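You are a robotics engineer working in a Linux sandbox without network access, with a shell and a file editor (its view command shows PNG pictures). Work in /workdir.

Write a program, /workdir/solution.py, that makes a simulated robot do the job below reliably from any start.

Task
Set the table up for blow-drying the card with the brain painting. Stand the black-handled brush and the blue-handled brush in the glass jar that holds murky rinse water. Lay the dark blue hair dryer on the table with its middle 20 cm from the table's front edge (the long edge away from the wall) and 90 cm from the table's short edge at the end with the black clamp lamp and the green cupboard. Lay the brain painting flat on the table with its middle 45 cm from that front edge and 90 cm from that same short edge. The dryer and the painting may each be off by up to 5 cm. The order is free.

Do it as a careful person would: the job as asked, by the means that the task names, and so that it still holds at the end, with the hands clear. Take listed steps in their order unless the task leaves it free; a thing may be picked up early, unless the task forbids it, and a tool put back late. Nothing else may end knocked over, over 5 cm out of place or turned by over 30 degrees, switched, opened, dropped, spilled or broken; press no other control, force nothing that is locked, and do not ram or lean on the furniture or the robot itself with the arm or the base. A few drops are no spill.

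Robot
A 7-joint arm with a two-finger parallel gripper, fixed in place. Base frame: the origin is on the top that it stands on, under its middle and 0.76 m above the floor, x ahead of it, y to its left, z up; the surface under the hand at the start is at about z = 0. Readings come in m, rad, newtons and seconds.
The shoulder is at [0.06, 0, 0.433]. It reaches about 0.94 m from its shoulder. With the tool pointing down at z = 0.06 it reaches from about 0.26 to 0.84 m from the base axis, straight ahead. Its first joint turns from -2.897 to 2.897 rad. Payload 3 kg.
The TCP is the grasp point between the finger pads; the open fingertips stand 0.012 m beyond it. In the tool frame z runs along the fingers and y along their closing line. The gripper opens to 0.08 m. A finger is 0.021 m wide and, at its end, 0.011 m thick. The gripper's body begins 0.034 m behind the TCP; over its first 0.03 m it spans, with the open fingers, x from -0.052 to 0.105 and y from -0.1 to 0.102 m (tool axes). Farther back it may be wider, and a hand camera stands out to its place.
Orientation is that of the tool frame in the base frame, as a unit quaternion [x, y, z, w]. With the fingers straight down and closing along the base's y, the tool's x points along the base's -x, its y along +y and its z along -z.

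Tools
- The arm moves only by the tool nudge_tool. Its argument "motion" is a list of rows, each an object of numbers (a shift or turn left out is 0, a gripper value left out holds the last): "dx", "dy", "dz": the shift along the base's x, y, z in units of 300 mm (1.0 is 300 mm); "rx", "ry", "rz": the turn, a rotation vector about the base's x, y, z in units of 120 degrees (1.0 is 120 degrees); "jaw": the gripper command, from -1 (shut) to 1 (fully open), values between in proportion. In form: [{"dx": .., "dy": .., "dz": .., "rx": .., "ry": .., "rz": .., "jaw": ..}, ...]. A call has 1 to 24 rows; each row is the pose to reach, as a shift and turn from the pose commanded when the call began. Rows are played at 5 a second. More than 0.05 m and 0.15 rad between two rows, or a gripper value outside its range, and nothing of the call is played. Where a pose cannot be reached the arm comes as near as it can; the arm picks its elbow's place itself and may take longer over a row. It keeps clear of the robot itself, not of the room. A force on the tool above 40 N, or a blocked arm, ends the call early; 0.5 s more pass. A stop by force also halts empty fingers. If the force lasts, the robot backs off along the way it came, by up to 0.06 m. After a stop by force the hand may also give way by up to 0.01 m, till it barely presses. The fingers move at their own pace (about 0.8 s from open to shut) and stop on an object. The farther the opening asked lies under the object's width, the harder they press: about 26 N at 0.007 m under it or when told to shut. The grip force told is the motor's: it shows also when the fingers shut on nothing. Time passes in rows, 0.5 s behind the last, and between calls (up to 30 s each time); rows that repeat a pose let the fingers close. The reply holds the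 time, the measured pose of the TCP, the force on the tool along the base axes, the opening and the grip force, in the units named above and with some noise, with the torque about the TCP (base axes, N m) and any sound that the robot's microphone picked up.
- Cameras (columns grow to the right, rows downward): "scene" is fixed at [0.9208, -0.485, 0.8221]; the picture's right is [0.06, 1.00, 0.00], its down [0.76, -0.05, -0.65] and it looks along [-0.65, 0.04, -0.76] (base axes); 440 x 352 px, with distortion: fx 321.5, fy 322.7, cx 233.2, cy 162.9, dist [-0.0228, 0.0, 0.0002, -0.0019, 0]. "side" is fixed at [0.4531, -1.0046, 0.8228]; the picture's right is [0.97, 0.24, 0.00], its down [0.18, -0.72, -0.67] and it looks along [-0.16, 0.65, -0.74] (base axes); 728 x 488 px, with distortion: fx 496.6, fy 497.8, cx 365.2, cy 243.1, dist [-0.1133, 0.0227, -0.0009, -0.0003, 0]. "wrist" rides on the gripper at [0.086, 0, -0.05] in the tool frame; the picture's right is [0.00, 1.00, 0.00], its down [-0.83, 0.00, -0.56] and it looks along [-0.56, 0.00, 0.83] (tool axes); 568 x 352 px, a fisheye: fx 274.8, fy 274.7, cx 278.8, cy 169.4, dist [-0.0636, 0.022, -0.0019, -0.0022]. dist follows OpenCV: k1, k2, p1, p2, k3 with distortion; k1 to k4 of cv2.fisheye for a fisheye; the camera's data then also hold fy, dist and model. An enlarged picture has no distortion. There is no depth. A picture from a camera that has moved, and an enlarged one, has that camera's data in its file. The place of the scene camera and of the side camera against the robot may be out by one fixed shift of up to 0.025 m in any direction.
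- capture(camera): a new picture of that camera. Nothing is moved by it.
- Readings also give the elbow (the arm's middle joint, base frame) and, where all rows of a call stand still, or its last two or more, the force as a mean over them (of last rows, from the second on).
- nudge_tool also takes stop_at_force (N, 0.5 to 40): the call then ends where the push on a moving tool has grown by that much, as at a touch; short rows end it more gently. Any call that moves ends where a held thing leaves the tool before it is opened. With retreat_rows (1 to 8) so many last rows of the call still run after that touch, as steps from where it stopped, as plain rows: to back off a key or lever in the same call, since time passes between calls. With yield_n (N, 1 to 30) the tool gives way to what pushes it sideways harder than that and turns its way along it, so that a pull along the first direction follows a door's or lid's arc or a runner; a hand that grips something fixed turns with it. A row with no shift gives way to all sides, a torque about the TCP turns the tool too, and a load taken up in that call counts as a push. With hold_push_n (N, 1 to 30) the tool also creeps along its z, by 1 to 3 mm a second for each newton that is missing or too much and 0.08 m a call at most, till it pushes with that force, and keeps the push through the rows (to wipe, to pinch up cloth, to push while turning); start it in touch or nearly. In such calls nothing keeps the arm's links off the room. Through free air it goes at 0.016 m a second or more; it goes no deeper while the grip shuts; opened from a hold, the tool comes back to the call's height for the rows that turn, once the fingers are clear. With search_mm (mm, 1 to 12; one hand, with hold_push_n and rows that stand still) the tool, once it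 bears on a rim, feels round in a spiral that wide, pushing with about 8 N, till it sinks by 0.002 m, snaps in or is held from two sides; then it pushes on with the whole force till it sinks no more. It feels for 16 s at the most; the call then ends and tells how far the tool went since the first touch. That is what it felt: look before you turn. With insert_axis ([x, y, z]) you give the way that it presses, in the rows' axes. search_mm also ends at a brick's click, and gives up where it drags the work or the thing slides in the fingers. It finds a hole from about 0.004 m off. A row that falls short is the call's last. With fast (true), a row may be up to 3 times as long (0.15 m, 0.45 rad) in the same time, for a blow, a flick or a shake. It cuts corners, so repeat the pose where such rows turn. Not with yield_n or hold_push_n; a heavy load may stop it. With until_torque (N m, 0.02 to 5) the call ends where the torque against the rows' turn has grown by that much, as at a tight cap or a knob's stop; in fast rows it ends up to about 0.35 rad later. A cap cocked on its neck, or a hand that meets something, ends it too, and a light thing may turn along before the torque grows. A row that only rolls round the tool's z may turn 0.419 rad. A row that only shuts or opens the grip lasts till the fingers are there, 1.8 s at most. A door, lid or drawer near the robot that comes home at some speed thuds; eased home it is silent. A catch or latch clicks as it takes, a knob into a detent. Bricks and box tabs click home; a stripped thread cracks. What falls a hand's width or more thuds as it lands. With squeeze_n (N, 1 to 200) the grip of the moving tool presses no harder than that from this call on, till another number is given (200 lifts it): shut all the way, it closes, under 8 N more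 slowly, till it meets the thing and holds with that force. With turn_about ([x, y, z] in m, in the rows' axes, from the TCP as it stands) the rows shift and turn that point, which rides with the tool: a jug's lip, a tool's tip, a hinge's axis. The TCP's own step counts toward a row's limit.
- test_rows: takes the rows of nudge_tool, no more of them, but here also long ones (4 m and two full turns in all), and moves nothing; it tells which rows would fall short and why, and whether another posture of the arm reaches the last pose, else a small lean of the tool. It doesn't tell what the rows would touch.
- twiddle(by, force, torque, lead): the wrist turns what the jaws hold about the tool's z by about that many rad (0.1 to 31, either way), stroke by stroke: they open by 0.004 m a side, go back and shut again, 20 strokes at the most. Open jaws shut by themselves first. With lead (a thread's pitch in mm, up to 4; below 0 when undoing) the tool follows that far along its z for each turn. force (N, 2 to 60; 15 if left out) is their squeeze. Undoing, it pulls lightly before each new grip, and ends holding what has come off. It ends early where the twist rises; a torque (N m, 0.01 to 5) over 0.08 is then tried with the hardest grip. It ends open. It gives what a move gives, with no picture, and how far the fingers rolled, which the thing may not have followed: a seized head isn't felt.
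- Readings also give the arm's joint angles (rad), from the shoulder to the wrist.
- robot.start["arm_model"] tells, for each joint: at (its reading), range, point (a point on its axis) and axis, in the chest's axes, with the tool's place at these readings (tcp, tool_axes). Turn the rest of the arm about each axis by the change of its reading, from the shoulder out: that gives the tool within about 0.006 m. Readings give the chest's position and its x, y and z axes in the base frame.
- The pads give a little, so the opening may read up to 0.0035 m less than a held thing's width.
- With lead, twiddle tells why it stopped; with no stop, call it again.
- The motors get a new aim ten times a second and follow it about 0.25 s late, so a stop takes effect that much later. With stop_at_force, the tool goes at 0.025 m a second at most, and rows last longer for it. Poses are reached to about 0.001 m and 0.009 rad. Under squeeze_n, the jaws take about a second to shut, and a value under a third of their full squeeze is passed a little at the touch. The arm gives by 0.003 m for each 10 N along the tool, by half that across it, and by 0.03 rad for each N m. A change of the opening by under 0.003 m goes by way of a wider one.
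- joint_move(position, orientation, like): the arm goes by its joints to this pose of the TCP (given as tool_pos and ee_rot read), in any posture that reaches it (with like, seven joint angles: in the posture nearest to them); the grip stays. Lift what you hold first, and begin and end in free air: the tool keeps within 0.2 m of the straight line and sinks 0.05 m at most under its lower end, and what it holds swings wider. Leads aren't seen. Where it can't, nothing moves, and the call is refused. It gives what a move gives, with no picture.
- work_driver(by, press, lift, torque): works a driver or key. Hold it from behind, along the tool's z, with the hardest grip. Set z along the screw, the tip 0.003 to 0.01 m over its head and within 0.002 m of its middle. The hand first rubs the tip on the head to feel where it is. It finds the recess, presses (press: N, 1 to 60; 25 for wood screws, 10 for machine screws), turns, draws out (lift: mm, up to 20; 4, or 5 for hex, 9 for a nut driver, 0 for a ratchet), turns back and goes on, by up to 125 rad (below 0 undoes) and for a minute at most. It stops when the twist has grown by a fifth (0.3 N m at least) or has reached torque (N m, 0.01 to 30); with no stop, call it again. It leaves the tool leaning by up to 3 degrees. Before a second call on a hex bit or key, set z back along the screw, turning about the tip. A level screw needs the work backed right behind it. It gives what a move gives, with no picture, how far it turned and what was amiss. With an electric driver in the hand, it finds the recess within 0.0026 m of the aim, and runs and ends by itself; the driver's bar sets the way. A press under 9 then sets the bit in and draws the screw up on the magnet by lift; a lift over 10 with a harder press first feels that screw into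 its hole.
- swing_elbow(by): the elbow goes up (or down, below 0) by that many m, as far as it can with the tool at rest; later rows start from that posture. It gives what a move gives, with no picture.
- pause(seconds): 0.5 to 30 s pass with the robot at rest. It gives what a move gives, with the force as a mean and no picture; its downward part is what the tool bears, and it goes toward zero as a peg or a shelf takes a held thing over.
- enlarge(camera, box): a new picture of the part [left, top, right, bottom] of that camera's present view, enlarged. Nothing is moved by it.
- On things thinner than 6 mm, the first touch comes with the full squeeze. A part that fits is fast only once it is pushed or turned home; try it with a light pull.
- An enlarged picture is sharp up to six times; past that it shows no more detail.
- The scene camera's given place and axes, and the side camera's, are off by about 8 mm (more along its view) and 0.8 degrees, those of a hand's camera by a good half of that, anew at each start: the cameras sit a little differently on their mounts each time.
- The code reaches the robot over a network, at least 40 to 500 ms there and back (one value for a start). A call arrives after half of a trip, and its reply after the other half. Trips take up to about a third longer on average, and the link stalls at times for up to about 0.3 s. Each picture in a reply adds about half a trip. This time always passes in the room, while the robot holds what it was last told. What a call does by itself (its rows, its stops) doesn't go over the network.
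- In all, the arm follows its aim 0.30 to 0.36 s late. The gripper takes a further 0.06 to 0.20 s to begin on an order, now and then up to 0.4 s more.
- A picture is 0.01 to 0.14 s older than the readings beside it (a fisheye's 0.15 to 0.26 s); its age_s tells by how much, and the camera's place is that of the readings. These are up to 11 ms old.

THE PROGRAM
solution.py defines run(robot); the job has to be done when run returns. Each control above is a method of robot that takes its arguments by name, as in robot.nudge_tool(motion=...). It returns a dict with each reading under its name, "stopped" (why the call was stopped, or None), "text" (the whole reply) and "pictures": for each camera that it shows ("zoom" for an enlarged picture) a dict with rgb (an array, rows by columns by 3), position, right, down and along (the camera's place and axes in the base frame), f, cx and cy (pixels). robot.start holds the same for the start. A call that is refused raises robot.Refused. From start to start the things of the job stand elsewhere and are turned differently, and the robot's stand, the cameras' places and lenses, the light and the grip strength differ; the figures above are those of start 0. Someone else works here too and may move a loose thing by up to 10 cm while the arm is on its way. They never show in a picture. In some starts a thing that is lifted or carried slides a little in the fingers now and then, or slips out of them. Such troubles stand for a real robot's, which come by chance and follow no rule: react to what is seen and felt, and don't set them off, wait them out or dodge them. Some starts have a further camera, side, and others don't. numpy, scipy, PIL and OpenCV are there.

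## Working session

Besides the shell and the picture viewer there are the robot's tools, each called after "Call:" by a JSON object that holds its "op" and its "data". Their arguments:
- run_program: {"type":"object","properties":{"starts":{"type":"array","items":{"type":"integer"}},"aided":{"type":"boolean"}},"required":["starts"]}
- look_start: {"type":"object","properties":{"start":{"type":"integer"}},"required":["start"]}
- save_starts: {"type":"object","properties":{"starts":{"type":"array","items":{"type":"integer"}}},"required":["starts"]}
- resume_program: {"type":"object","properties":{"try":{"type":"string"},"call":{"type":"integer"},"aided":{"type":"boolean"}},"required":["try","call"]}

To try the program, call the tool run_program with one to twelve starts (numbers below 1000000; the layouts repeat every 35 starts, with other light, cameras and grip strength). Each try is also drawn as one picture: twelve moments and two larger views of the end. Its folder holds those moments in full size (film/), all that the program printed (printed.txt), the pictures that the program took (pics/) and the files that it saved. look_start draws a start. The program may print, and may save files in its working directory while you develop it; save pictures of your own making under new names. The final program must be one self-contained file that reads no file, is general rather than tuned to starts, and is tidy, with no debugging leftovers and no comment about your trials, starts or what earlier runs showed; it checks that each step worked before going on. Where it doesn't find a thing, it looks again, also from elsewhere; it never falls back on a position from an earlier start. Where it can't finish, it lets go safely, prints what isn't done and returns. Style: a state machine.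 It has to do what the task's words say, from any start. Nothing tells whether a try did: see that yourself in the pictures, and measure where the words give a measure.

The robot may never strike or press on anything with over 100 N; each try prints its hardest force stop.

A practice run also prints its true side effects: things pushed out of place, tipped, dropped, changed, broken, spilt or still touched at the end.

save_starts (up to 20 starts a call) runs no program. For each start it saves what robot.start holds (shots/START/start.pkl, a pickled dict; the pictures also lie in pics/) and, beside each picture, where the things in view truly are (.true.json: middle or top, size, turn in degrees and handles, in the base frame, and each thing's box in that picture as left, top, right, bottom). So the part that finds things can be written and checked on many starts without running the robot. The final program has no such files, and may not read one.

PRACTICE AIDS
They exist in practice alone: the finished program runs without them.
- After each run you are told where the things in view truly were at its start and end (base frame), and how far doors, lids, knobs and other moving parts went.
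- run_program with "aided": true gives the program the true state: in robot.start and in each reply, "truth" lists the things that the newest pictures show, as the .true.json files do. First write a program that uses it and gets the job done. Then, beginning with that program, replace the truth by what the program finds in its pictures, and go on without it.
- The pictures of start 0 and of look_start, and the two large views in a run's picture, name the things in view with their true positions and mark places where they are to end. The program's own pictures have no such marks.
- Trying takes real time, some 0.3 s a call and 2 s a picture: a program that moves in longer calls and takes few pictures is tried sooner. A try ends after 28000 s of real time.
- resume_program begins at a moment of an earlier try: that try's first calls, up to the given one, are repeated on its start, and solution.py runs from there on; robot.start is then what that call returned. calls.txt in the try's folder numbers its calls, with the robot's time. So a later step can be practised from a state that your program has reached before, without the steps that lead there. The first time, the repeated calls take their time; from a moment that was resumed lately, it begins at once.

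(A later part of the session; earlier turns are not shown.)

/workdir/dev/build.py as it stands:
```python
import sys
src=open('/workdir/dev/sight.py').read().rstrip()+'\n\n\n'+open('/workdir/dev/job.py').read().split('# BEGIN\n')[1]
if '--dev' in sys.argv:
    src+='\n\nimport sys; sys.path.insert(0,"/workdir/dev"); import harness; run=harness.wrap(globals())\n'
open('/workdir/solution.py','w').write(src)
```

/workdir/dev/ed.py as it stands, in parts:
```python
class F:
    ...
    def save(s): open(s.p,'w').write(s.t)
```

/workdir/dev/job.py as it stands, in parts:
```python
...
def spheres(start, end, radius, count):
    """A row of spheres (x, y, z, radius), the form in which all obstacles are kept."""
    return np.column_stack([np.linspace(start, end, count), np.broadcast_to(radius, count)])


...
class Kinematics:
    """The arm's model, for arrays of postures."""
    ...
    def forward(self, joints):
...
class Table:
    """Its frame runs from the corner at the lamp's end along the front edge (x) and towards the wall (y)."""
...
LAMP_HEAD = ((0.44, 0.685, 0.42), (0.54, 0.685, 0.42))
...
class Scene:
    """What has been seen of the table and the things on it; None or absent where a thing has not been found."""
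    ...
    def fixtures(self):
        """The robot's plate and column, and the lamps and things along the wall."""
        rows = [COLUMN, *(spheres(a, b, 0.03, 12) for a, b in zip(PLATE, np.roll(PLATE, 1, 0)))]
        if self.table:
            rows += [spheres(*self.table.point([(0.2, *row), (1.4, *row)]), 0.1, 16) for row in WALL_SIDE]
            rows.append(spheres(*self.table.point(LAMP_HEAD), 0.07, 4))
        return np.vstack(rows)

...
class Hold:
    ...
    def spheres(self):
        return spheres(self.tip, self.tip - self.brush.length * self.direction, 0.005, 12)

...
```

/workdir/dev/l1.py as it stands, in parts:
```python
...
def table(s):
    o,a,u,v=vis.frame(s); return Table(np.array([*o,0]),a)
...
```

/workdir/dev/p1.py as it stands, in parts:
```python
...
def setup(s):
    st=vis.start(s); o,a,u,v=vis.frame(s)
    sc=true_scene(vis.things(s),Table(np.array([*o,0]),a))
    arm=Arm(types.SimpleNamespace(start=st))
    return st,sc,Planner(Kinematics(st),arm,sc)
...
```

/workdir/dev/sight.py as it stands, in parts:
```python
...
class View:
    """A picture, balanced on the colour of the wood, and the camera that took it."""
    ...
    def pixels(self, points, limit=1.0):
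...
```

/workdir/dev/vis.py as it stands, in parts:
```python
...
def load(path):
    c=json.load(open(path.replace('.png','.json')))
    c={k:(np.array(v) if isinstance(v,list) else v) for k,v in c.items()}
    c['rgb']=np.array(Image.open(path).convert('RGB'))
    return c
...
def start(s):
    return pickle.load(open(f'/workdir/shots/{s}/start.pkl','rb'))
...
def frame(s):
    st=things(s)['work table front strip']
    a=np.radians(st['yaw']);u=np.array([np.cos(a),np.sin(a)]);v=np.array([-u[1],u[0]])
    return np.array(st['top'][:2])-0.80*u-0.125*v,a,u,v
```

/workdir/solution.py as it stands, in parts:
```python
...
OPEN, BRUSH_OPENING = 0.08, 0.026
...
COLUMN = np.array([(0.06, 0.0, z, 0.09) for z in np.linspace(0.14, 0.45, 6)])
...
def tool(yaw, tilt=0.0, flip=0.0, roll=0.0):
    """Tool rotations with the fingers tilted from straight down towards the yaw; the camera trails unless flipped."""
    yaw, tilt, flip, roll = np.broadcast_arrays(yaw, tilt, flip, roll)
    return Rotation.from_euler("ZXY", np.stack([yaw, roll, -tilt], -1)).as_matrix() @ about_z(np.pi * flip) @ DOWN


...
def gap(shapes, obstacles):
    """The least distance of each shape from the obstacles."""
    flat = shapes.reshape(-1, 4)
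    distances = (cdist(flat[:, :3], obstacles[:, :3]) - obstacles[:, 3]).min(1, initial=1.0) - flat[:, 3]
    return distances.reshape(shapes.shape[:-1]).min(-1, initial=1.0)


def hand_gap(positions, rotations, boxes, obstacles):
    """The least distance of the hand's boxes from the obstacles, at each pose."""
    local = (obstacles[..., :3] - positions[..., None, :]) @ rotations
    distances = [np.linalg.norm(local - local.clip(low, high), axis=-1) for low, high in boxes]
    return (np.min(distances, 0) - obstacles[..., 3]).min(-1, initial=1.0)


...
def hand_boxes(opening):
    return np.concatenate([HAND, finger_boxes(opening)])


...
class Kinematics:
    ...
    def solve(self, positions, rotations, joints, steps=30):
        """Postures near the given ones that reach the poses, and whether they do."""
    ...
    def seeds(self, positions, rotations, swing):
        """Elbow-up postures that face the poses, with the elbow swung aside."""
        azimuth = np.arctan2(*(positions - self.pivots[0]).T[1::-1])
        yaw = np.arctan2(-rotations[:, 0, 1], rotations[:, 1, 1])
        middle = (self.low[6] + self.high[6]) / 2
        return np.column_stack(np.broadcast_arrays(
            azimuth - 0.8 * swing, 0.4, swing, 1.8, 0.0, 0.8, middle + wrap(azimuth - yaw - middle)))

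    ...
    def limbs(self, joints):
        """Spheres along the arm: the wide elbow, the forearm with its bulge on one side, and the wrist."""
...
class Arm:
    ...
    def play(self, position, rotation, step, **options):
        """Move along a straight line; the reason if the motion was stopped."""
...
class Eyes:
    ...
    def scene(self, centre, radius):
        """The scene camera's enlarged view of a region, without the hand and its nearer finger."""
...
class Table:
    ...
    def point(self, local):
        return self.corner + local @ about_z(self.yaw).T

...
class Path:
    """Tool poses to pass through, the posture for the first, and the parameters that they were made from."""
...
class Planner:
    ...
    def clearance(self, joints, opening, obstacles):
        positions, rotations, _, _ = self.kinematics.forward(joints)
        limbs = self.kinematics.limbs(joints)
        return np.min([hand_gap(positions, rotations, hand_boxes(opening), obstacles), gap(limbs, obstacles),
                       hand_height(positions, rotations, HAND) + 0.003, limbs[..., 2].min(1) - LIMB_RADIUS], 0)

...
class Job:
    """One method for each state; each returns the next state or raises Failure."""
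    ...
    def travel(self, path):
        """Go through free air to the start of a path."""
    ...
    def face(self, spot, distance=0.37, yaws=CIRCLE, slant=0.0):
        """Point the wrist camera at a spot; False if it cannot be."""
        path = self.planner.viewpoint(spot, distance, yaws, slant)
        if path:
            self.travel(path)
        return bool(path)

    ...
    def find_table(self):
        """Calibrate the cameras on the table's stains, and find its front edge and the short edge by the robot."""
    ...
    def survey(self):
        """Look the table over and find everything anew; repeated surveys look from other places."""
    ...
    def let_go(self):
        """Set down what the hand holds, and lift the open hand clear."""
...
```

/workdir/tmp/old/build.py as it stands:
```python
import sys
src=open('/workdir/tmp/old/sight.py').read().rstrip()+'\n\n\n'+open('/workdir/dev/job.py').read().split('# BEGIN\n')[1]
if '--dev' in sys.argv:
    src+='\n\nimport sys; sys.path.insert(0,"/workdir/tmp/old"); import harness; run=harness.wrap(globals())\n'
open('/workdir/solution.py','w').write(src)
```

Call:
{"op": "run_program", "data": {"starts": [436], "aided": true}}

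```text
start 436: the program ran to its end; ended at 203 s after 109 calls; force stops 0; side effects: none; picture: runs/052_start436/film.png
truly, at the start (base frame, m): flat brush middle [0.309, 0.131, 0.004], turned -88.0 degrees; rinse water jar middle [0.241, -0.193, 0.053], turned 45.0 degrees; round brush middle [0.52, 0.175, 0.004], turned 45.0 degrees; hair dryer middle [0.502, 0.363, 0.046], turned 145.0 degrees; work table front strip top [0.513, 0.124, 0.0], turned 45.0 degrees; brain painting middle [0.179, 0.412, 0.001]; paint-stained table middle top [0.226, 0.297, 0.0], turned 45.0 degrees
truly, at the end (base frame, m): flat brush middle [0.309, 0.131, 0.004], turned -88.0 degrees; rinse water jar middle [0.241, -0.193, 0.053], turned 45.0 degrees; round brush middle [0.52, 0.175, 0.004], turned 45.0 degrees; hair dryer middle [0.502, 0.363, 0.046], turned 145.0 degrees; work table front strip top [0.513, 0.124, 0.0], turned 45.0 degrees; brain painting middle [0.179, 0.412, 0.001]; paint-stained table middle top [0.226, 0.297, 0.0], turned 45.0 degrees; dryer filter lid middle [0.369, 0.369, 0.047], turned to -0.0 degrees (shut 0.0, open 110.0); cool shot button middle [0.469, 0.37, 0.031], slid to -0.0 (shut 0.0, open 0.004); dryer speed switch middle [0.465, 0.404, 0.045], slid to -0.0 (shut 0.0, open 0.016); dryer heat switch middle [0.473, 0.423, 0.041], slid to 0.016 (shut 0.0, open 0.016); burnt sienna paint pan middle [0.037, 0.429, 0.008], turned 47.0 degrees; lamp black paint pan middle [0.053, 0.447, 0.008], turned 47.0 degrees; sap green paint pan middle [0.02, 0.411, 0.008], turned 47.0 degrees; speckled paint box middle [0.023, 0.42, 0.009], turned 47.0 degrees; violet paint pan middle [0.003, 0.392, 0.008], turned 47.0 degrees
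truly, parts that move: cool shot button slides from 0 (shut) to 4 (open) mm: -0 at the start, -0 to -0 on the way, -0 at the end; dryer speed switch slides from 0 (shut) to 16 (open) mm: -0 at the start, -0 to -0 on the way, -0 at the end; dryer heat switch slides from 0 (shut) to 16 (open) mm: 16 at the start, 16 to 16 on the way, 16 at the end; dryer filter lid turns from 0 (shut) to 110 (open) degrees: -0 at the start, -0 to -0 on the way, -0 at the end; white lamp head turns from -25 (shut) to 40 (open) degrees: -0 at the start, -0 to -0 on the way, -0 at the end; black lamp head turns from -25 (shut) to 40 (open) degrees: -0 at the start, -0 to -0 on the way, -0 at the end
view [-1.77 -1.45  1.16  2.98  0.98  1.46 -1.86] [ True] [0.06]
  at [-1.71 -1.35  1.11  2.99  0.91  1.37 -1.8 ]
  plan [1.   0.17 0.   0.04] [-0.35  0.17  0.69  2.91 -1.05  0.32 -0.22]
  hover [-0.38  0.17  0.72  2.9  -1.05  0.33 -0.21]
  over [-0.29  0.24  0.78  2.83 -0.98  0.39 -0.14]
  low [-0.03  0.69  0.43  2.57 -1.62  0.44  0.37]
view [-1.77 -1.45  1.16  2.98  0.98  1.46 -1.86] [ True] [0.06]
  at [-1.72 -1.35  1.11  2.99  0.91  1.37 -1.81]
  plan [1.   0.17 0.   0.06] [ 0.48  0.11 -0.12  2.95 -0.83  0.21 -0.4 ]
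  hover [ 0.45  0.11 -0.09  2.95 -0.85  0.21 -0.38]
  over [ 0.5   0.14  0.04  2.89 -0.67  0.25 -0.39]
  low [ 0.89  0.66 -0.37  2.65 -1.1  -0.09  0.08]
view [-1.77 -1.45  1.16  2.98  0.98  1.46 -1.86] [ True] [0.06]
  at [-1.72 -1.35  1.11  2.99  0.92  1.37 -1.81]
  plan [1.   0.17 0.   0.04] [-0.3   0.17  0.67  2.9  -1.02  0.32 -0.22]
  hover [-0.29  0.17  0.66  2.9  -1.02  0.32 -0.21]
  over [-0.2   0.24  0.73  2.82 -0.94  0.38 -0.15]
  low [ 0.05  0.68  0.38  2.56 -1.58  0.39  0.36]
view [ 0.05 -1.2  -0.96  2.98 -0.98  1.46 -0.33] [ True] [-0.]
  at [ 0.06 -1.21 -0.96  2.98 -0.99  1.47 -0.33]
  plan [1.   0.17 0.   0.04] [ 0.53  0.11 -0.12  2.94 -0.78  0.21 -0.41]
  hover [ 0.51  0.11 -0.09  2.94 -0.78  0.22 -0.41]
  over [ 0.56  0.15  0.02  2.87 -0.62  0.26 -0.4 ]
  low [ 0.89  0.65 -0.33  2.66 -0.98 -0.07  0.01]
```

```bash
cd /workdir && python3 dev/build.py && cat >> solution.py <<'EOF'


def run(robot):
    np.set_printoptions(precision=3, suppress=True, linewidth=200)
    job = Job(robot)
    arm, P, K = job.arm, job.planner, job.planner.kinematics
    job.find_table()
    job.survey()
    for z, yaw, tilt, flip, sw in ((0.3, 0, 0, 0, 0.7), (0.3, 0, 0, 1, 0.7), (0.2, 90, 0, 0, 0.7), (0.16, 90, 10, 1, -0.7), (0.3, 180, 15, 0, 0.0)):
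        try:
            pos = np.array([0.38, 0.08, z]); R = tool(np.radians(yaw), np.radians(tilt), flip)
            j, ok = K.solve(pos[None], R[None], K.seeds(pos[None], R[None], sw))
            print('case', z, yaw, flip, j[0], ok)
            if not ok[0]:
                continue
            job.travel(Path(pos[None], R[None], j[0], None))
            for _ in range(9):
                goal = arm.position + [-0.024, -0.006, 0]
                stop = arm.play(goal, R, 0.006, stop_at_force=3)
                if stop or np.linalg.norm(goal - arm.position) > 0.006:
                    break
            print('  stop', stop, arm.position, arm.joints, 'hand', hand_gap(arm.position[None], arm.rotation[None], hand_boxes(OPEN), COLUMN),
                  'limbs', gap(K.limbs(arm.joints[None])[0][:, None], COLUMN))
            job.let_go()
            print('  face', job.face(job.scene.table.point([0.53, 0.15, 0])), arm.position)
        except (Failure, robot.Refused) as f:
            print('FAIL', f, arm.position, arm.joints, P.clearance(arm.joints[None], OPEN, COLUMN))
EOF
```

```text
(no output)
```

Call:
{"op": "run_program", "data": {"starts": [436], "aided": true}}

```text
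start 436: the program ran to its end; ended at 252 s after 131 calls; force stops 0; side effects: lamp black head was changed; picture: runs/053_start436/film.png
truly, at the start (base frame, m): flat brush middle [0.309, 0.131, 0.004], turned -88.0 degrees; rinse water jar middle [0.241, -0.193, 0.053], turned 45.0 degrees; round brush middle [0.52, 0.175, 0.004], turned 45.0 degrees; hair dryer middle [0.502, 0.363, 0.046], turned 145.0 degrees; work table front strip top [0.513, 0.124, 0.0], turned 45.0 degrees; brain painting middle [0.179, 0.412, 0.001]; paint-stained table middle top [0.226, 0.297, 0.0], turned 45.0 degrees
truly, at the end (base frame, m): flat brush middle [0.309, 0.131, 0.004], turned -88.0 degrees; rinse water jar middle [0.241, -0.193, 0.053], turned 45.0 degrees; round brush middle [0.52, 0.175, 0.004], turned 45.0 degrees; hair dryer middle [0.502, 0.363, 0.046], turned 145.0 degrees; work table front strip top [0.513, 0.124, 0.0], turned 45.0 degrees; brain painting middle [0.179, 0.412, 0.001]; paint-stained table middle top [0.226, 0.297, 0.0], turned 45.0 degrees
truly, parts that move: cool shot button slides from 0 (shut) to 4 (open) mm: -0 at the start, -0 to -0 on the way, -0 at the end; dryer speed switch slides from 0 (shut) to 16 (open) mm: -0 at the start, -0 to -0 on the way, -0 at the end; dryer heat switch slides from 0 (shut) to 16 (open) mm: 16 at the start, 16 to 16 on the way, 16 at the end; dryer filter lid turns from 0 (shut) to 110 (open) degrees: -0 at the start, -0 to -0 on the way, -0 at the end; white lamp head turns from -25 (shut) to 40 (open) degrees: -0 at the start, -0 to -0 on the way, -0 at the end; black lamp head turns from -25 (shut) to 40 (open) degrees: -0 at the start, -12.1 to -0 on the way, -12.1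 at the end
case 0.3 0 0 [-0.392 -0.57   0.74   2.887  0.547  0.775 -0.147] [ True]
  stop None [0.326 0.067 0.3  ] [-0.36  -0.859  0.791  3.03   0.728  0.941 -0.269] hand [0.073] limbs [0.085 0.156 0.159 0.05  0.092 0.077 0.064 0.065 0.089 0.131 0.179 0.114 0.115 0.125]
  face True [ 0.336 -0.083  0.284]
case 0.3 0 1 [-0.392 -0.57   0.74   2.887  0.547  0.775 -3.288] [ True]
  stop None [0.326 0.066 0.3  ] [-0.349 -0.852  0.775  3.032  0.714  0.937 -3.396] hand [0.125] limbs [0.085 0.156 0.158 0.049 0.091 0.075 0.063 0.064 0.088 0.131 0.179 0.114 0.114 0.125]
  face True [ 0.348 -0.035  0.284]
case 0.2 90 0 [-0.501 -0.103  0.823  2.936  0.271  0.285 -1.512] [ True]
  stop None [0.309 0.062 0.2  ] [-0.759 -1.225  1.606  3.032  1.569  1.223 -2.213] hand [0.062] limbs [0.091 0.163 0.167 0.054 0.11  0.1   0.084 0.079 0.099 0.141 0.188 0.098 0.098 0.098]
  face True [ 0.348 -0.035  0.284]
case 0.16 90 1 [ 1.088  0.166 -0.69   2.826  1.17   0.289  0.833] [ True]
  stop None [0.294 0.059 0.159] [ 1.08   0.009 -0.607  3.033  1.443  0.162  0.606] hand [0.044] limbs [0.079 0.154 0.154 0.046 0.105 0.098 0.079 0.072 0.09  0.131 0.178 0.077 0.075 0.074]
  face True [ 0.336 -0.083  0.283]
case 0.3 180 0 [ 0.216 -0.305  0.004  2.735  0.07   0.969 -2.969] [ True]
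  stop None [0.247 0.046 0.3  ] [ 1.126 -1.529 -1.169  3.03  -0.942  1.712 -2.1  ] hand [0.061] limbs [ 0.096  0.17   0.166  0.049  0.006 -0.014  0.009  0.052  0.098  0.141  0.189  0.058  0.076  0.102]
  face True [ 0.349 -0.035  0.283]
```

```bash
cd /workdir && python3 dev/build.py && md5sum solution.py && ls runs/053_start436 runs/053_start436/film && sed -n '60,135p' runs/053_start436/calls.txt | cut -c1-210
```

```text
2a64fc29fa1ad2972dc867154881ea41  solution.py
runs/053_start436:
calls.txt
film
film.png
pics
printed.txt
solution.py

runs/053_start436/film:
00_0s.png
01_17s.png
02_43s.png
03_60s.png
04_81s.png
05_96s.png
06_120s.png
07_138s.png
08_165s.png
09_195s.png
10_218s.png
11_252s.png
60 106.3 s joint_move
61 108.5 s joint_move
62 109.8 s pause
63 110.0 s enlarge
64 120.2 s joint_move
65 122.2 s joint_move
66 124.2 s joint_move
67 126.2 s joint_move
68 128.5 s nudge_tool
69 130.8 s nudge_tool
70 132.1 s nudge_tool
71 133.6 s nudge_tool
72 135.1 s nudge_tool
73 137.4 s joint_move
74 138.8 s joint_move
75 140.3 s joint_move
76 141.9 s joint_move
77 143.9 s joint_move
78 145.8 s joint_move
79 147.7 s joint_move
80 149.7 s joint_move
81 151.8 s joint_move
82 153.2 s joint_move
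83 155.5 s nudge_tool
84 157.8 s nudge_tool
85 159.3 s nudge_tool
86 160.8 s nudge_tool
87 162.2 s nudge_tool
88 164.7 s joint_move
89 166.8 s joint_move
90 169.0 s joint_move
91 171.1 s joint_move
92 173.3 s joint_move
93 175.0 s joint_move
94 177.3 s nudge_tool
95 179.5 s nudge_tool
96 182.0 s nudge_tool
97 183.0 s nudge_tool
98 184.6 s nudge_tool
99 186.1 s nudge_tool
100 190.4 s joint_move
101 192.7 s joint_move
102 194.8 s joint_move
103 196.7 s joint_move
104 198.9 s joint_move
105 201.0 s joint_move
106 203.3 s nudge_tool
107 205.5 s nudge_tool
108 207.8 s nudge_tool
109 209.4 s nudge_tool
110 210.9 s nudge_tool
111 212.2 s nudge_tool
112 213.3 s nudge_tool
113 214.8 s nudge_tool
114 217.5 s joint_move
115 219.5 s joint_move
116 221.7 s joint_move
117 223.8 s joint_move
118 226.1 s joint_move
119 228.2 s joint_move
120 230.6 s nudge_tool
121 232.8 s nudge_tool
122 235.1 s nudge_tool
123 237.4 s nudge_tool
124 240.2 s nudge_tool
125 241.8 s nudge_tool
126 243.3 s nudge_tool
127 244.8 s nudge_tool
128 246.7 s joint_move
129 248.4 s joint_move
130 250.2 s joint_move
131 251.9 s joint_move
```

View /workdir/runs/053_start436/film.png

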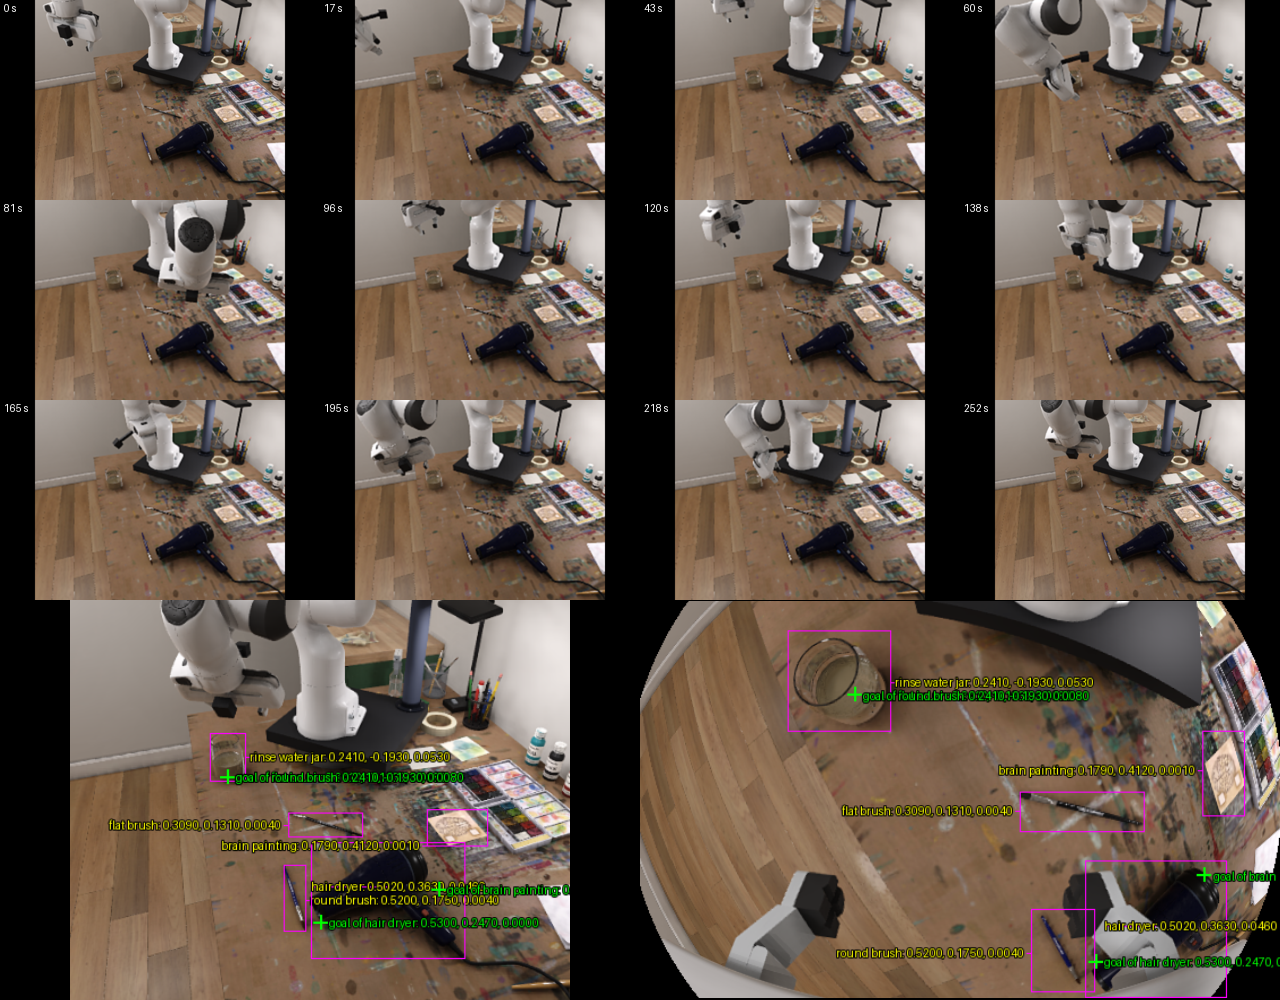

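```bash
cd /workdir/dev && cat > q6.py <<'EOF'
import pickle
from p1 import *
np.set_printoptions(precision=3,suppress=True,linewidth=200)
d=pickle.load(open('../runs/051_start436/rec.pkl','rb'))
_,sc,P=setup(16); K=Kinematics(d['start'])
lamp=spheres(*sc.table.point(LAMP_HEAD),0.07,4); print(lamp)
J={'view A':[-1.71,-1.35,1.11,2.99,0.91,1.37,-1.8],'view B':[0.06,-1.21,-0.96,2.98,-0.99,1.47,-0.33],
'1 begin':[-0.392,-0.57,0.74,2.887,0.547,0.775,-0.147],'1 stop':[-0.36,-0.859,0.791,3.03,0.728,0.941,-0.269],
'3 begin':[-0.501,-0.103,0.823,2.936,0.271,0.285,-1.512],'3 stop':[-0.759,-1.225,1.606,3.032,1.569,1.223,-2.213],
'4 begin':[1.088,0.166,-0.69,2.826,1.17,0.289,0.833],'4 stop':[1.08,0.009,-0.607,3.033,1.443,0.162,0.606],
'5 begin':[0.216,-0.305,0.004,2.735,0.07,0.969,-2.969],'5 stop':[1.126,-1.529,-1.169,3.03,-0.942,1.712,-2.1]}
for k,j in J.items():
    L=K.limbs(np.array([j]))
    print(k,'lamp gap',gap(L,lamp),'all fixtures',gap(L,sc.fixtures()[len(COLUMN):]),'elbow',K.forward(np.array([j]))[2][0,3])
EOF
python3 q6.py; cd ..; python3 - <<'EOF'
from PIL import Image
fs=['07_138s','08_165s','09_195s','10_218s','11_252s']
ims=[Image.open(f'/workdir/runs/053_start436/film/{f}.png') for f in fs]
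print(ims[0].size)
w,h=ims[0].size
cr=[im.crop((int(w*.62),0,w,int(h*.4))).resize((int(w*.38*1.6),int(h*.4*1.6))) for im in ims]
o=Image.new('RGB',(sum(c.width for c in cr),cr[0].height)); x=0
for c in cr: o.paste(c,(x,0)); x+=c.width
o.save('/workdir/tmp/a.png')
EOF
```

```text
[[-0.138  0.265  0.42   0.07 ]
 [-0.114  0.289  0.42   0.07 ]
 [-0.09   0.313  0.42   0.07 ]
 [-0.067  0.336  0.42   0.07 ]]
view A lamp gap [0.057] all fixtures [0.057] elbow [0.175 0.287 0.538]
view B lamp gap [0.161] all fixtures [0.074] elbow [-0.215 -0.084  0.589]
1 begin lamp gap [0.18] all fixtures [0.053] elbow [-0.029  0.097  0.732]
1 stop lamp gap [0.121] all fixtures [-0.016] elbow [-0.108  0.126  0.684]
3 begin lamp gap [0.256] all fixtures [0.184] elbow [0.109 0.042 0.753]
3 stop lamp gap [-0.063] all fixtures [-0.063] elbow [-0.1    0.265  0.538]
4 begin lamp gap [0.272] all fixtures [0.192] elbow [0.16  0.078 0.734]
4 stop lamp gap [0.256] all fixtures [0.152] elbow [0.135 0.04  0.749]
5 begin lamp gap [0.261] all fixtures [0.172] elbow [ 0.044 -0.003  0.759]
5 stop lamp gap [0.303] all fixtures [0.259] elbow [-0.007 -0.316  0.478]
(640, 400)
```

View /workdir/tmp/a.png

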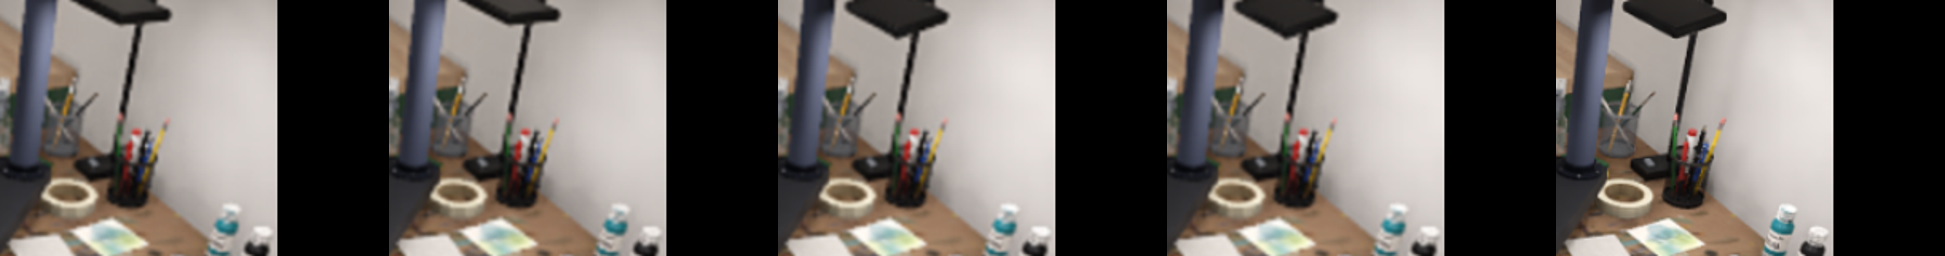

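```bash
cd /workdir/dev && cat > q7.py <<'EOF'
import pickle,glob,re,os
from p1 import *
np.set_printoptions(precision=2,suppress=True,linewidth=200)
rows=[]
for f in sorted(glob.glob('../runs/0[3-5]*/rec.pkl')):
    s=int(re.search(r'start(\d+)',f).group(1))
    d=pickle.load(open(f,'rb'))
    o,a,u,v=vis.frame(s%35); sc=Scene(); sc.table=Table(np.array([*o,0]),a)
    K=Kinematics(d['start'])
    J=np.array([c['rep']['joint angles'] for c in d['calls'] if 'rep' in c and 'joint angles' in c['rep']])
    tags=[(i+1,c['tag'],c['name']) for i,c in enumerate(d['calls']) if 'rep' in c and 'joint angles' in c['rep']]
    rows.append((f.split('/')[2],s%35,J,tags,sc,K))
pickle.dump(rows,open('../tmp/joints.pkl','wb'))
print(len(rows))
EOF
python3 q7.py; cat > q8.py <<'EOF'
import pickle
from p1 import *
np.set_printoptions(precision=2,suppress=True,linewidth=200)
rows=pickle.load(open('../tmp/joints.pkl','rb'))
out=[]
for name,l,J,tags,sc,K in rows:
    L=K.limbs(J); g=gap(L,spheres(*sc.table.point(LAMP_HEAD),0.07,4)); c=gap(L[:,3:],COLUMN)
    k=[i for i,t in enumerate(tags) if t[1]!='FIND_TABLE' or i>3]; i=k[g[k].argmin()]
    out.append((g[i],name,l,tags[i],J[i],c.min(),tags[c.argmin()],J[:,3].max(),J[:,1].min()))
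for o in sorted(out,key=lambda o:o[0])[:10]: print('%.3f'%o[0],*o[1:5])
print()
for o in sorted(out,key=lambda o:o[5])[:10]: print('%.3f'%o[5],o[1],o[2],o[6],o[7],o[8])
print('j4>2.95:',sorted((o[2],round(o[7],2),round(o[8],2)) for o in out if o[7]>2.95))
EOF
python3 q8.py; ls ../shots/16/pics ../shots/2/pics ../shots/19/pics ../shots/21/pics ../shots/26/pics | grep -v json
```

```text
41
-0.007 045_start5 5 (468, 'SLIDE_CARD', 'nudge_tool') [-0.44  1.09 -0.19  1.52  0.32  0.55  1.86]
0.007 042_start409 24 (212, 'SLIDE_CARD', 'nudge_tool') [-0.89  0.6   0.3   2.05 -0.34  0.54  1.21]
0.007 045_start0 0 (268, 'SLIDE_CARD', 'nudge_tool') [-0.89  0.6   0.31  2.05 -0.35  0.54  1.22]
0.007 043_start14 14 (214, 'SLIDE_CARD', 'nudge_tool') [-0.9   0.6   0.32  2.05 -0.35  0.55  1.21]
0.007 043_start406 21 (251, 'SLIDE_CARD', 'nudge_tool') [ 1.33  0.28 -0.01  2.63  0.01  0.24 -1.76]
0.007 046_start101 31 (280, 'SLIDE_CARD', 'nudge_tool') [-0.93  0.6   0.34  2.05 -0.39  0.55 -1.9 ]
0.007 044_start399 14 (276, 'SLIDE_CARD', 'nudge_tool') [-0.91  0.61  0.33  2.04 -0.35  0.55 -0.35]
0.008 032_start92 22 (260, 'SLIDE_CARD', 'nudge_tool') [-0.9   0.6   0.32  2.04 -0.35  0.55  1.22]
0.008 045_start380 30 (268, 'SLIDE_CARD', 'nudge_tool') [-0.9   0.61  0.32  2.04 -0.35  0.55  1.22]
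0.008 045_start23 23 (276, 'SLIDE_CARD', 'nudge_tool') [-0.9   0.6   0.31  2.04 -0.34  0.55  1.2 ]

0.025 038_start319 4 (198, 'AIM_BRUSH', 'joint_move') 2.969 -0.543
0.030 051_start436 16 (105, 'GRASP_BRUSH', 'pause') 2.991 -1.309
0.040 042_start406 21 (359, 'FETCH_BRUSH', 'joint_move') 2.976 -0.693
0.041 032_start72 2 (242, 'SURVEY', 'pause') 2.981 -0.705
0.041 045_start2 2 (255, 'SURVEY', 'joint_move') 2.979 -0.744
0.043 048_start422 2 (154, 'FETCH_BRUSH', 'joint_move') 2.981 -0.698
0.047 048_start424 4 (330, 'SURVEY', 'joint_move') 2.971 -0.543
0.057 043_start255 10 (325, 'SURVEY', 'pause') 2.983 -0.497
0.061 042_start411 26 (24, 'FIND_TABLE', 'joint_move') 2.978 -0.691
0.061 045_start31 31 (71, 'SURVEY', 'pause') 2.946 -0.492
j4>2.95: [(2, np.float64(2.98), np.float64(-0.74)), (2, np.float64(2.98), np.float64(-0.7)), (2, np.float64(2.98), np.float64(-0.7)), (4, np.float64(2.97), np.float64(-0.54)), (4, np.float64(2.97), np.float64(-0.54)), (10, np.float64(2.98), np.float64(-0.5)), (16, np.float64(2.99), np.float64(-1.31)), (21, np.float64(2.98), np.float64(-0.69)), (21, np.float64(2.98), np.float64(-0.69)), (26, np.float64(2.98), np.float64(-0.69)), (26, np.float64(2.98), np.float64(-0.69))]
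../shots/16/pics:
000_scene.png
000_side.png
000_wrist.png

../shots/19/pics:
000_scene.png
000_side.png
000_wrist.png

../shots/2/pics:
000_scene.png
000_side.png
000_wrist.png

../shots/21/pics:
000_scene.png
000_side.png
000_wrist.png

../shots/26/pics:
000_scene.png
000_side.png
000_wrist.png
```

View /workdir/runs/049_start436/pics/000_side.png

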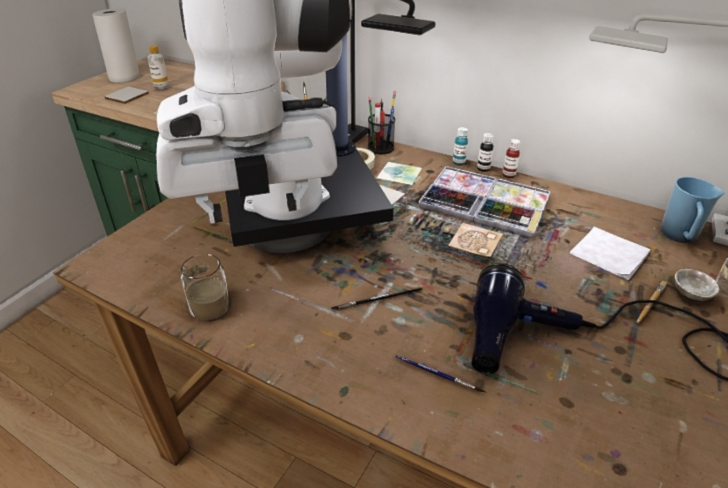

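```bash
cd /workdir && python3 - <<'EOF'
from PIL import Image
import glob,os
fs=[f for s in (0,1,3,4,5,6,7,8,9,10,11,12,2,19,21,26) for f in glob.glob(f'shots/{s}/pics/000_side.png')][:9]
print(fs)
ims=[Image.open(f).resize((546,366)) for f in fs]
o=Image.new('RGB',(546*3,366*3))
for i,im in enumerate(ims): o.paste(im,(546*(i%3),366*(i//3)))
o.save('tmp/a.png')
EOF
```

```text
['shots/0/pics/000_side.png', 'shots/1/pics/000_side.png', 'shots/3/pics/000_side.png', 'shots/4/pics/000_side.png', 'shots/5/pics/000_side.png', 'shots/6/pics/000_side.png', 'shots/7/pics/000_side.png', 'shots/8/pics/000_side.png', 'shots/9/pics/000_side.png']
```

View /workdir/tmp/a.png

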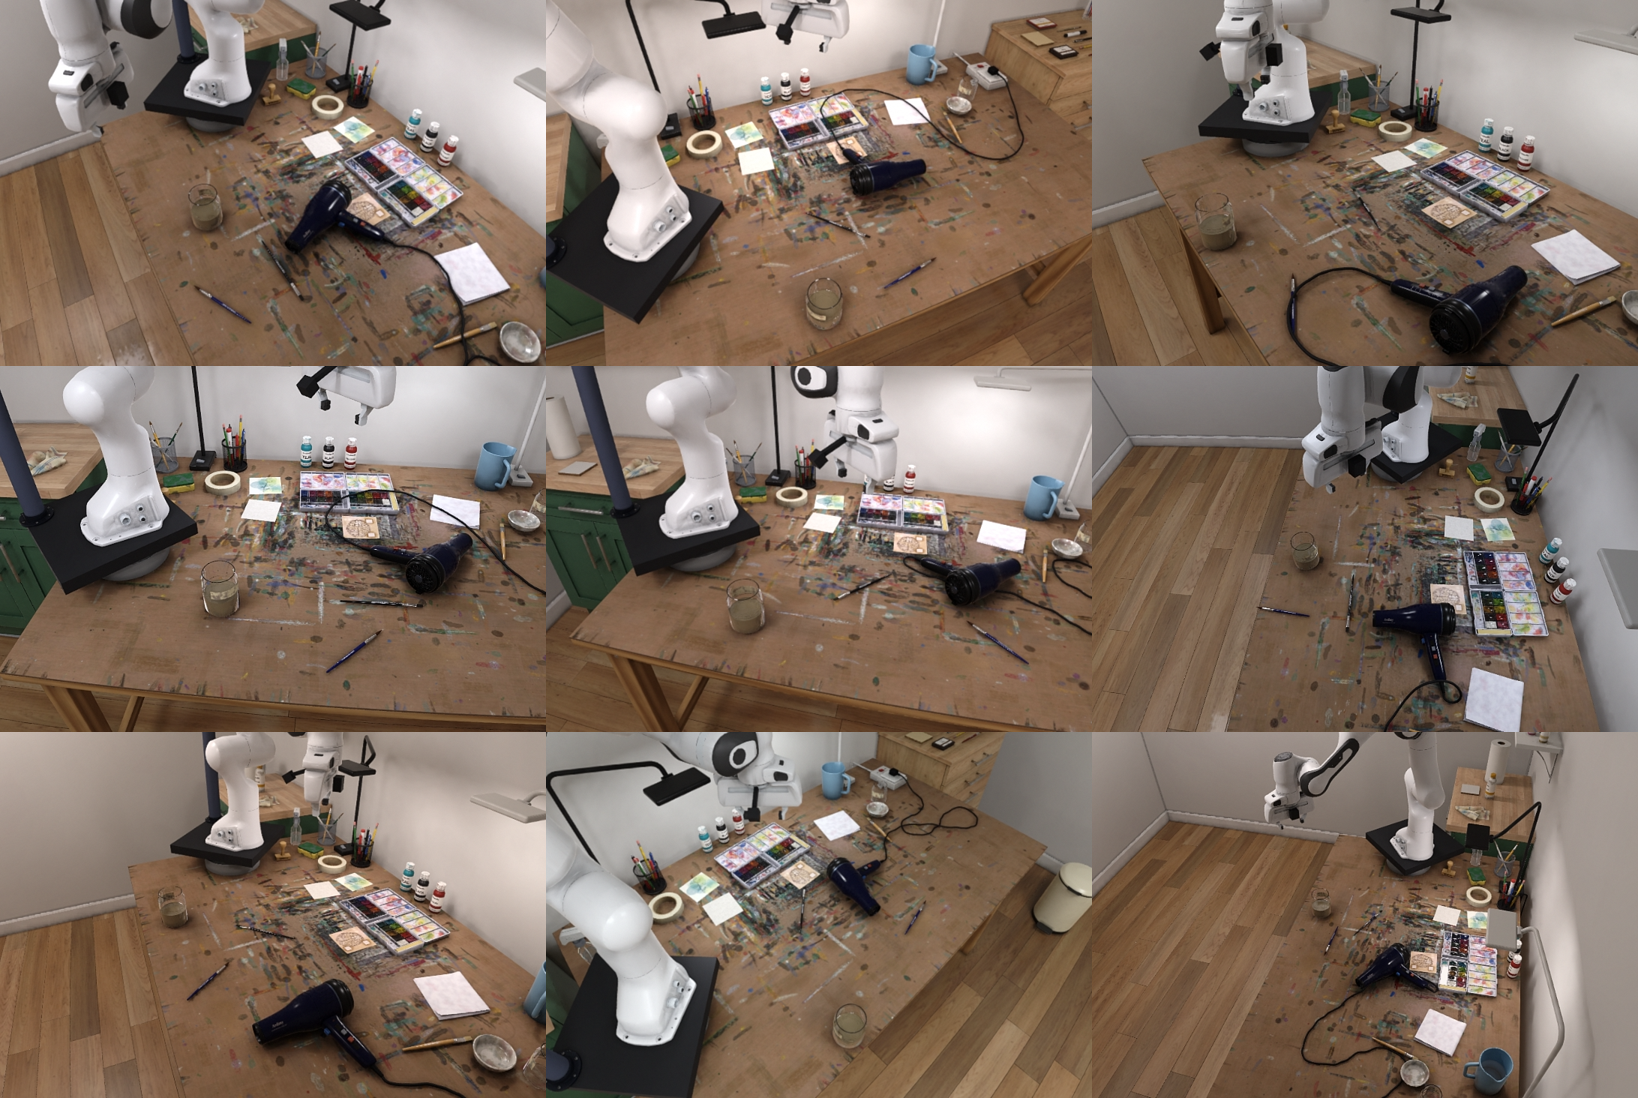

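```bash
cd /workdir/dev && cat > q9.py <<'EOF'
import pickle
from p1 import *
np.set_printoptions(precision=3,suppress=True,linewidth=200)
# score vertical lines in all side and scene pictures by how pole-coloured they are
xs,ys=np.meshgrid(np.arange(-0.3,0.1,0.005),np.arange(-0.25,0.3,0.005)); zs=np.arange(0.14,1.0,0.02)
tot=np.zeros(xs.shape+(len(zs),)); cnt=np.zeros_like(tot)
for s in list(range(40))+list(range(200,260)):
    st=vis.start(s)
    for cam in('side','scene'):
        if cam not in st['pictures']: continue
        p=st['pictures'][cam]; v=View(p); rgb=p['rgb'].astype(float)
        m=(rgb[...,2]>rgb[...,0]*1.2)&(rgb[...,2]>rgb[...,1]*1.15)&(rgb[...,2]>35)
        P=np.stack(np.broadcast_arrays(xs[...,None],ys[...,None],zs),-1)
        px=v.pixels(P.reshape(-1,3)).reshape(P.shape[:-1]+(2,))
        ok=(px[...,0]>=0)&(px[...,0]<m.shape[1]-1)&(px[...,1]>=0)&(px[...,1]<m.shape[0]-1)
        q=np.nan_to_num(px).astype(int)
        tot+=ok*m[q[...,1].clip(0,m.shape[0]-1),q[...,0].clip(0,m.shape[1]-1)]; cnt+=ok
sc=tot[...,:10].sum(-1)/(cnt[...,:10].sum(-1)+20); i=np.unravel_index(sc.argmax(),sc.shape)
print(xs[i],ys[i],sc[i]); print(zs); print(tot[i]/np.maximum(cnt[i],1)); print(cnt[i])
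good=sc>0.5*sc.max(); print(xs[good].min(),xs[good].max(),ys[good].min(),ys[good].max())
pole=spheres((xs[i],ys[i],0.1),(xs[i],ys[i],1.0),0.025,30)
rows=pickle.load(open('../tmp/joints.pkl','rb')); out=[]
for name,l,J,tags,_,K in rows:
    g=gap(K.limbs(J),pole); k=g.argmin(); out.append((g[k],name,l,tags[k],J[k]))
for o in sorted(out,key=lambda o:o[0])[:10]: print('%.3f'%o[0],*o[1:])
for k,j in {'view A':[-1.71,-1.35,1.11,2.99,0.91,1.37,-1.8],'view B':[0.06,-1.21,-0.96,2.98,-0.99,1.47,-0.33],'1 stop':[-0.36,-0.859,0.791,3.03,0.728,0.941,-0.269],'3 stop':[-0.759,-1.225,1.606,3.032,1.569,1.223,-2.213]}.items():
    print(k,gap(K.limbs(np.array([j])),pole))
EOF
python3 q9.py
```

```text
-0.16999999999999987 0.17500000000000038 0.4881118881118881
[0.14 0.16 0.18 0.2  0.22 0.24 0.26 0.28 0.3  0.32 0.34 0.36 0.38 0.4  0.42 0.44 0.46 0.48 0.5  0.52 0.54 0.56 0.58 0.6  0.62 0.64 0.66 0.68 0.7  0.72 0.74 0.76 0.78 0.8  0.82 0.84 0.86 0.88 0.9
 0.92 0.94 0.96 0.98]
[0.528 0.532 0.526 0.523 0.527 0.503 0.463 0.473 0.443 0.386 0.39  0.398 0.403 0.403 0.387 0.346 0.362 0.405 0.444 0.429 0.333 0.375 0.455 0.375 0.2   0.    0.    0.    0.    0.    0.    0.    0.
 0.    0.    0.    0.    0.    0.    0.    0.    0.    0.   ]
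[159. 156. 154. 151. 148. 143. 134. 129. 122. 114. 100.  88.  77.  72.  62.  52.  47.  42.  36.  28.  21.  16.  11.   8.   5.   4.   4.   4.   4.   1.   1.   0.   0.   0.   0.   0.   0.   0.   0.
   0.   0.   0.   0.]
-0.1949999999999999 -0.13999999999999985 0.10000000000000031 0.26500000000000046
0.043 045_start2 2 (255, 'SURVEY', 'joint_move') [-0.7   -0.632 -0.031  2.972 -0.239  0.871 -1.087]
0.044 032_start72 2 (244, 'SURVEY', 'joint_move') [-0.717 -0.635  0.     2.976 -0.049  0.866 -0.227]
0.044 048_start422 2 (297, 'SURVEY', 'pause') [-0.707 -0.632  0.007  2.962  0.171  0.93   0.759]
0.058 032_start90 20 (1, 'FIND_TABLE', 'nudge_tool') [-0.555 -0.565 -0.641  2.55  -0.37   1.091 -0.941]
0.059 051_start436 16 (21, 'FIND_TABLE', 'joint_move') [-1.211 -0.684  0.003  2.974  0.295  0.873  1.384]
0.060 042_start411 26 (24, 'FIND_TABLE', 'joint_move') [-1.225 -0.691  0.014  2.978  0.307  0.876  1.377]
0.061 043_start406 21 (22, 'FIND_TABLE', 'joint_move') [-1.229 -0.686  0.016  2.976  0.309  0.876  1.377]
0.064 043_start201 26 (24, 'FIND_TABLE', 'joint_move') [-1.248 -0.689  0.04   2.978  0.323  0.878  1.365]
0.069 042_start406 21 (23, 'FIND_TABLE', 'joint_move') [-1.286 -0.693  0.075  2.976  0.354  0.892  1.333]
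0.073 045_start30 30 (26, 'FIND_TABLE', 'pause') [-2.028 -0.501 -0.716  2.77  -0.143  0.749  1.791]
view A [0.18]
view B [0.095]
1 stop [-0.04]
3 stop [-0.037]
```

```bash
cd /workdir/dev && cat > q10.py <<'EOF'
from p1 import *
from PIL import Image, ImageDraw
out=[]
for s in list(range(40))+list(range(200,260)):
    st=vis.start(s)
    for cam in('side','scene'):
        if cam not in st['pictures']: continue
        p=st['pictures'][cam]; v=View(p)
        P=np.array([(-0.17,0.175,z) for z in np.arange(0.1,0.81,0.1)]); px=v.pixels(P); h,w=p['rgb'].shape[:2]
        ok=(px[:,0]>10)&(px[:,0]<w-10)&(px[:,1]>0)&(px[:,1]<h)
        top=v.pixels(np.array([(-0.17,0.175,0.58)]))[0]
        if 10<top[0]<w-10 and top[1]>0:
            im=Image.fromarray(p['rgb']); d=ImageDraw.Draw(im)
            for q,z in zip(px,P[:,2]): d.ellipse([q[0]-1.5,q[1]-1.5,q[0]+1.5,q[1]+1.5],fill='red')
            x=int(top[0]); out.append(im.crop((x-90,0,x+90,240)).resize((360,480))); print(s,cam,top)
o=Image.new('RGB',(360*4,480*2))
for i,im in enumerate(out[:8]): o.paste(im,(360*(i%4),480*(i//4)))
o.save('../tmp/a.png')
EOF
python3 q10.py
```

```text
2 side [485.5   5.7]
16 side [648.05  82.2 ]
16 scene [34.29  5.43]
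20 side [62.14  3.63]
21 side [475.45  62.34]
37 side [12.33 24.78]
212 side [17.45 17.78]
229 side [578.64  23.63]
231 side [471.44  43.45]
253 side [681.01   9.5 ]
257 side [346.87  37.67]
```

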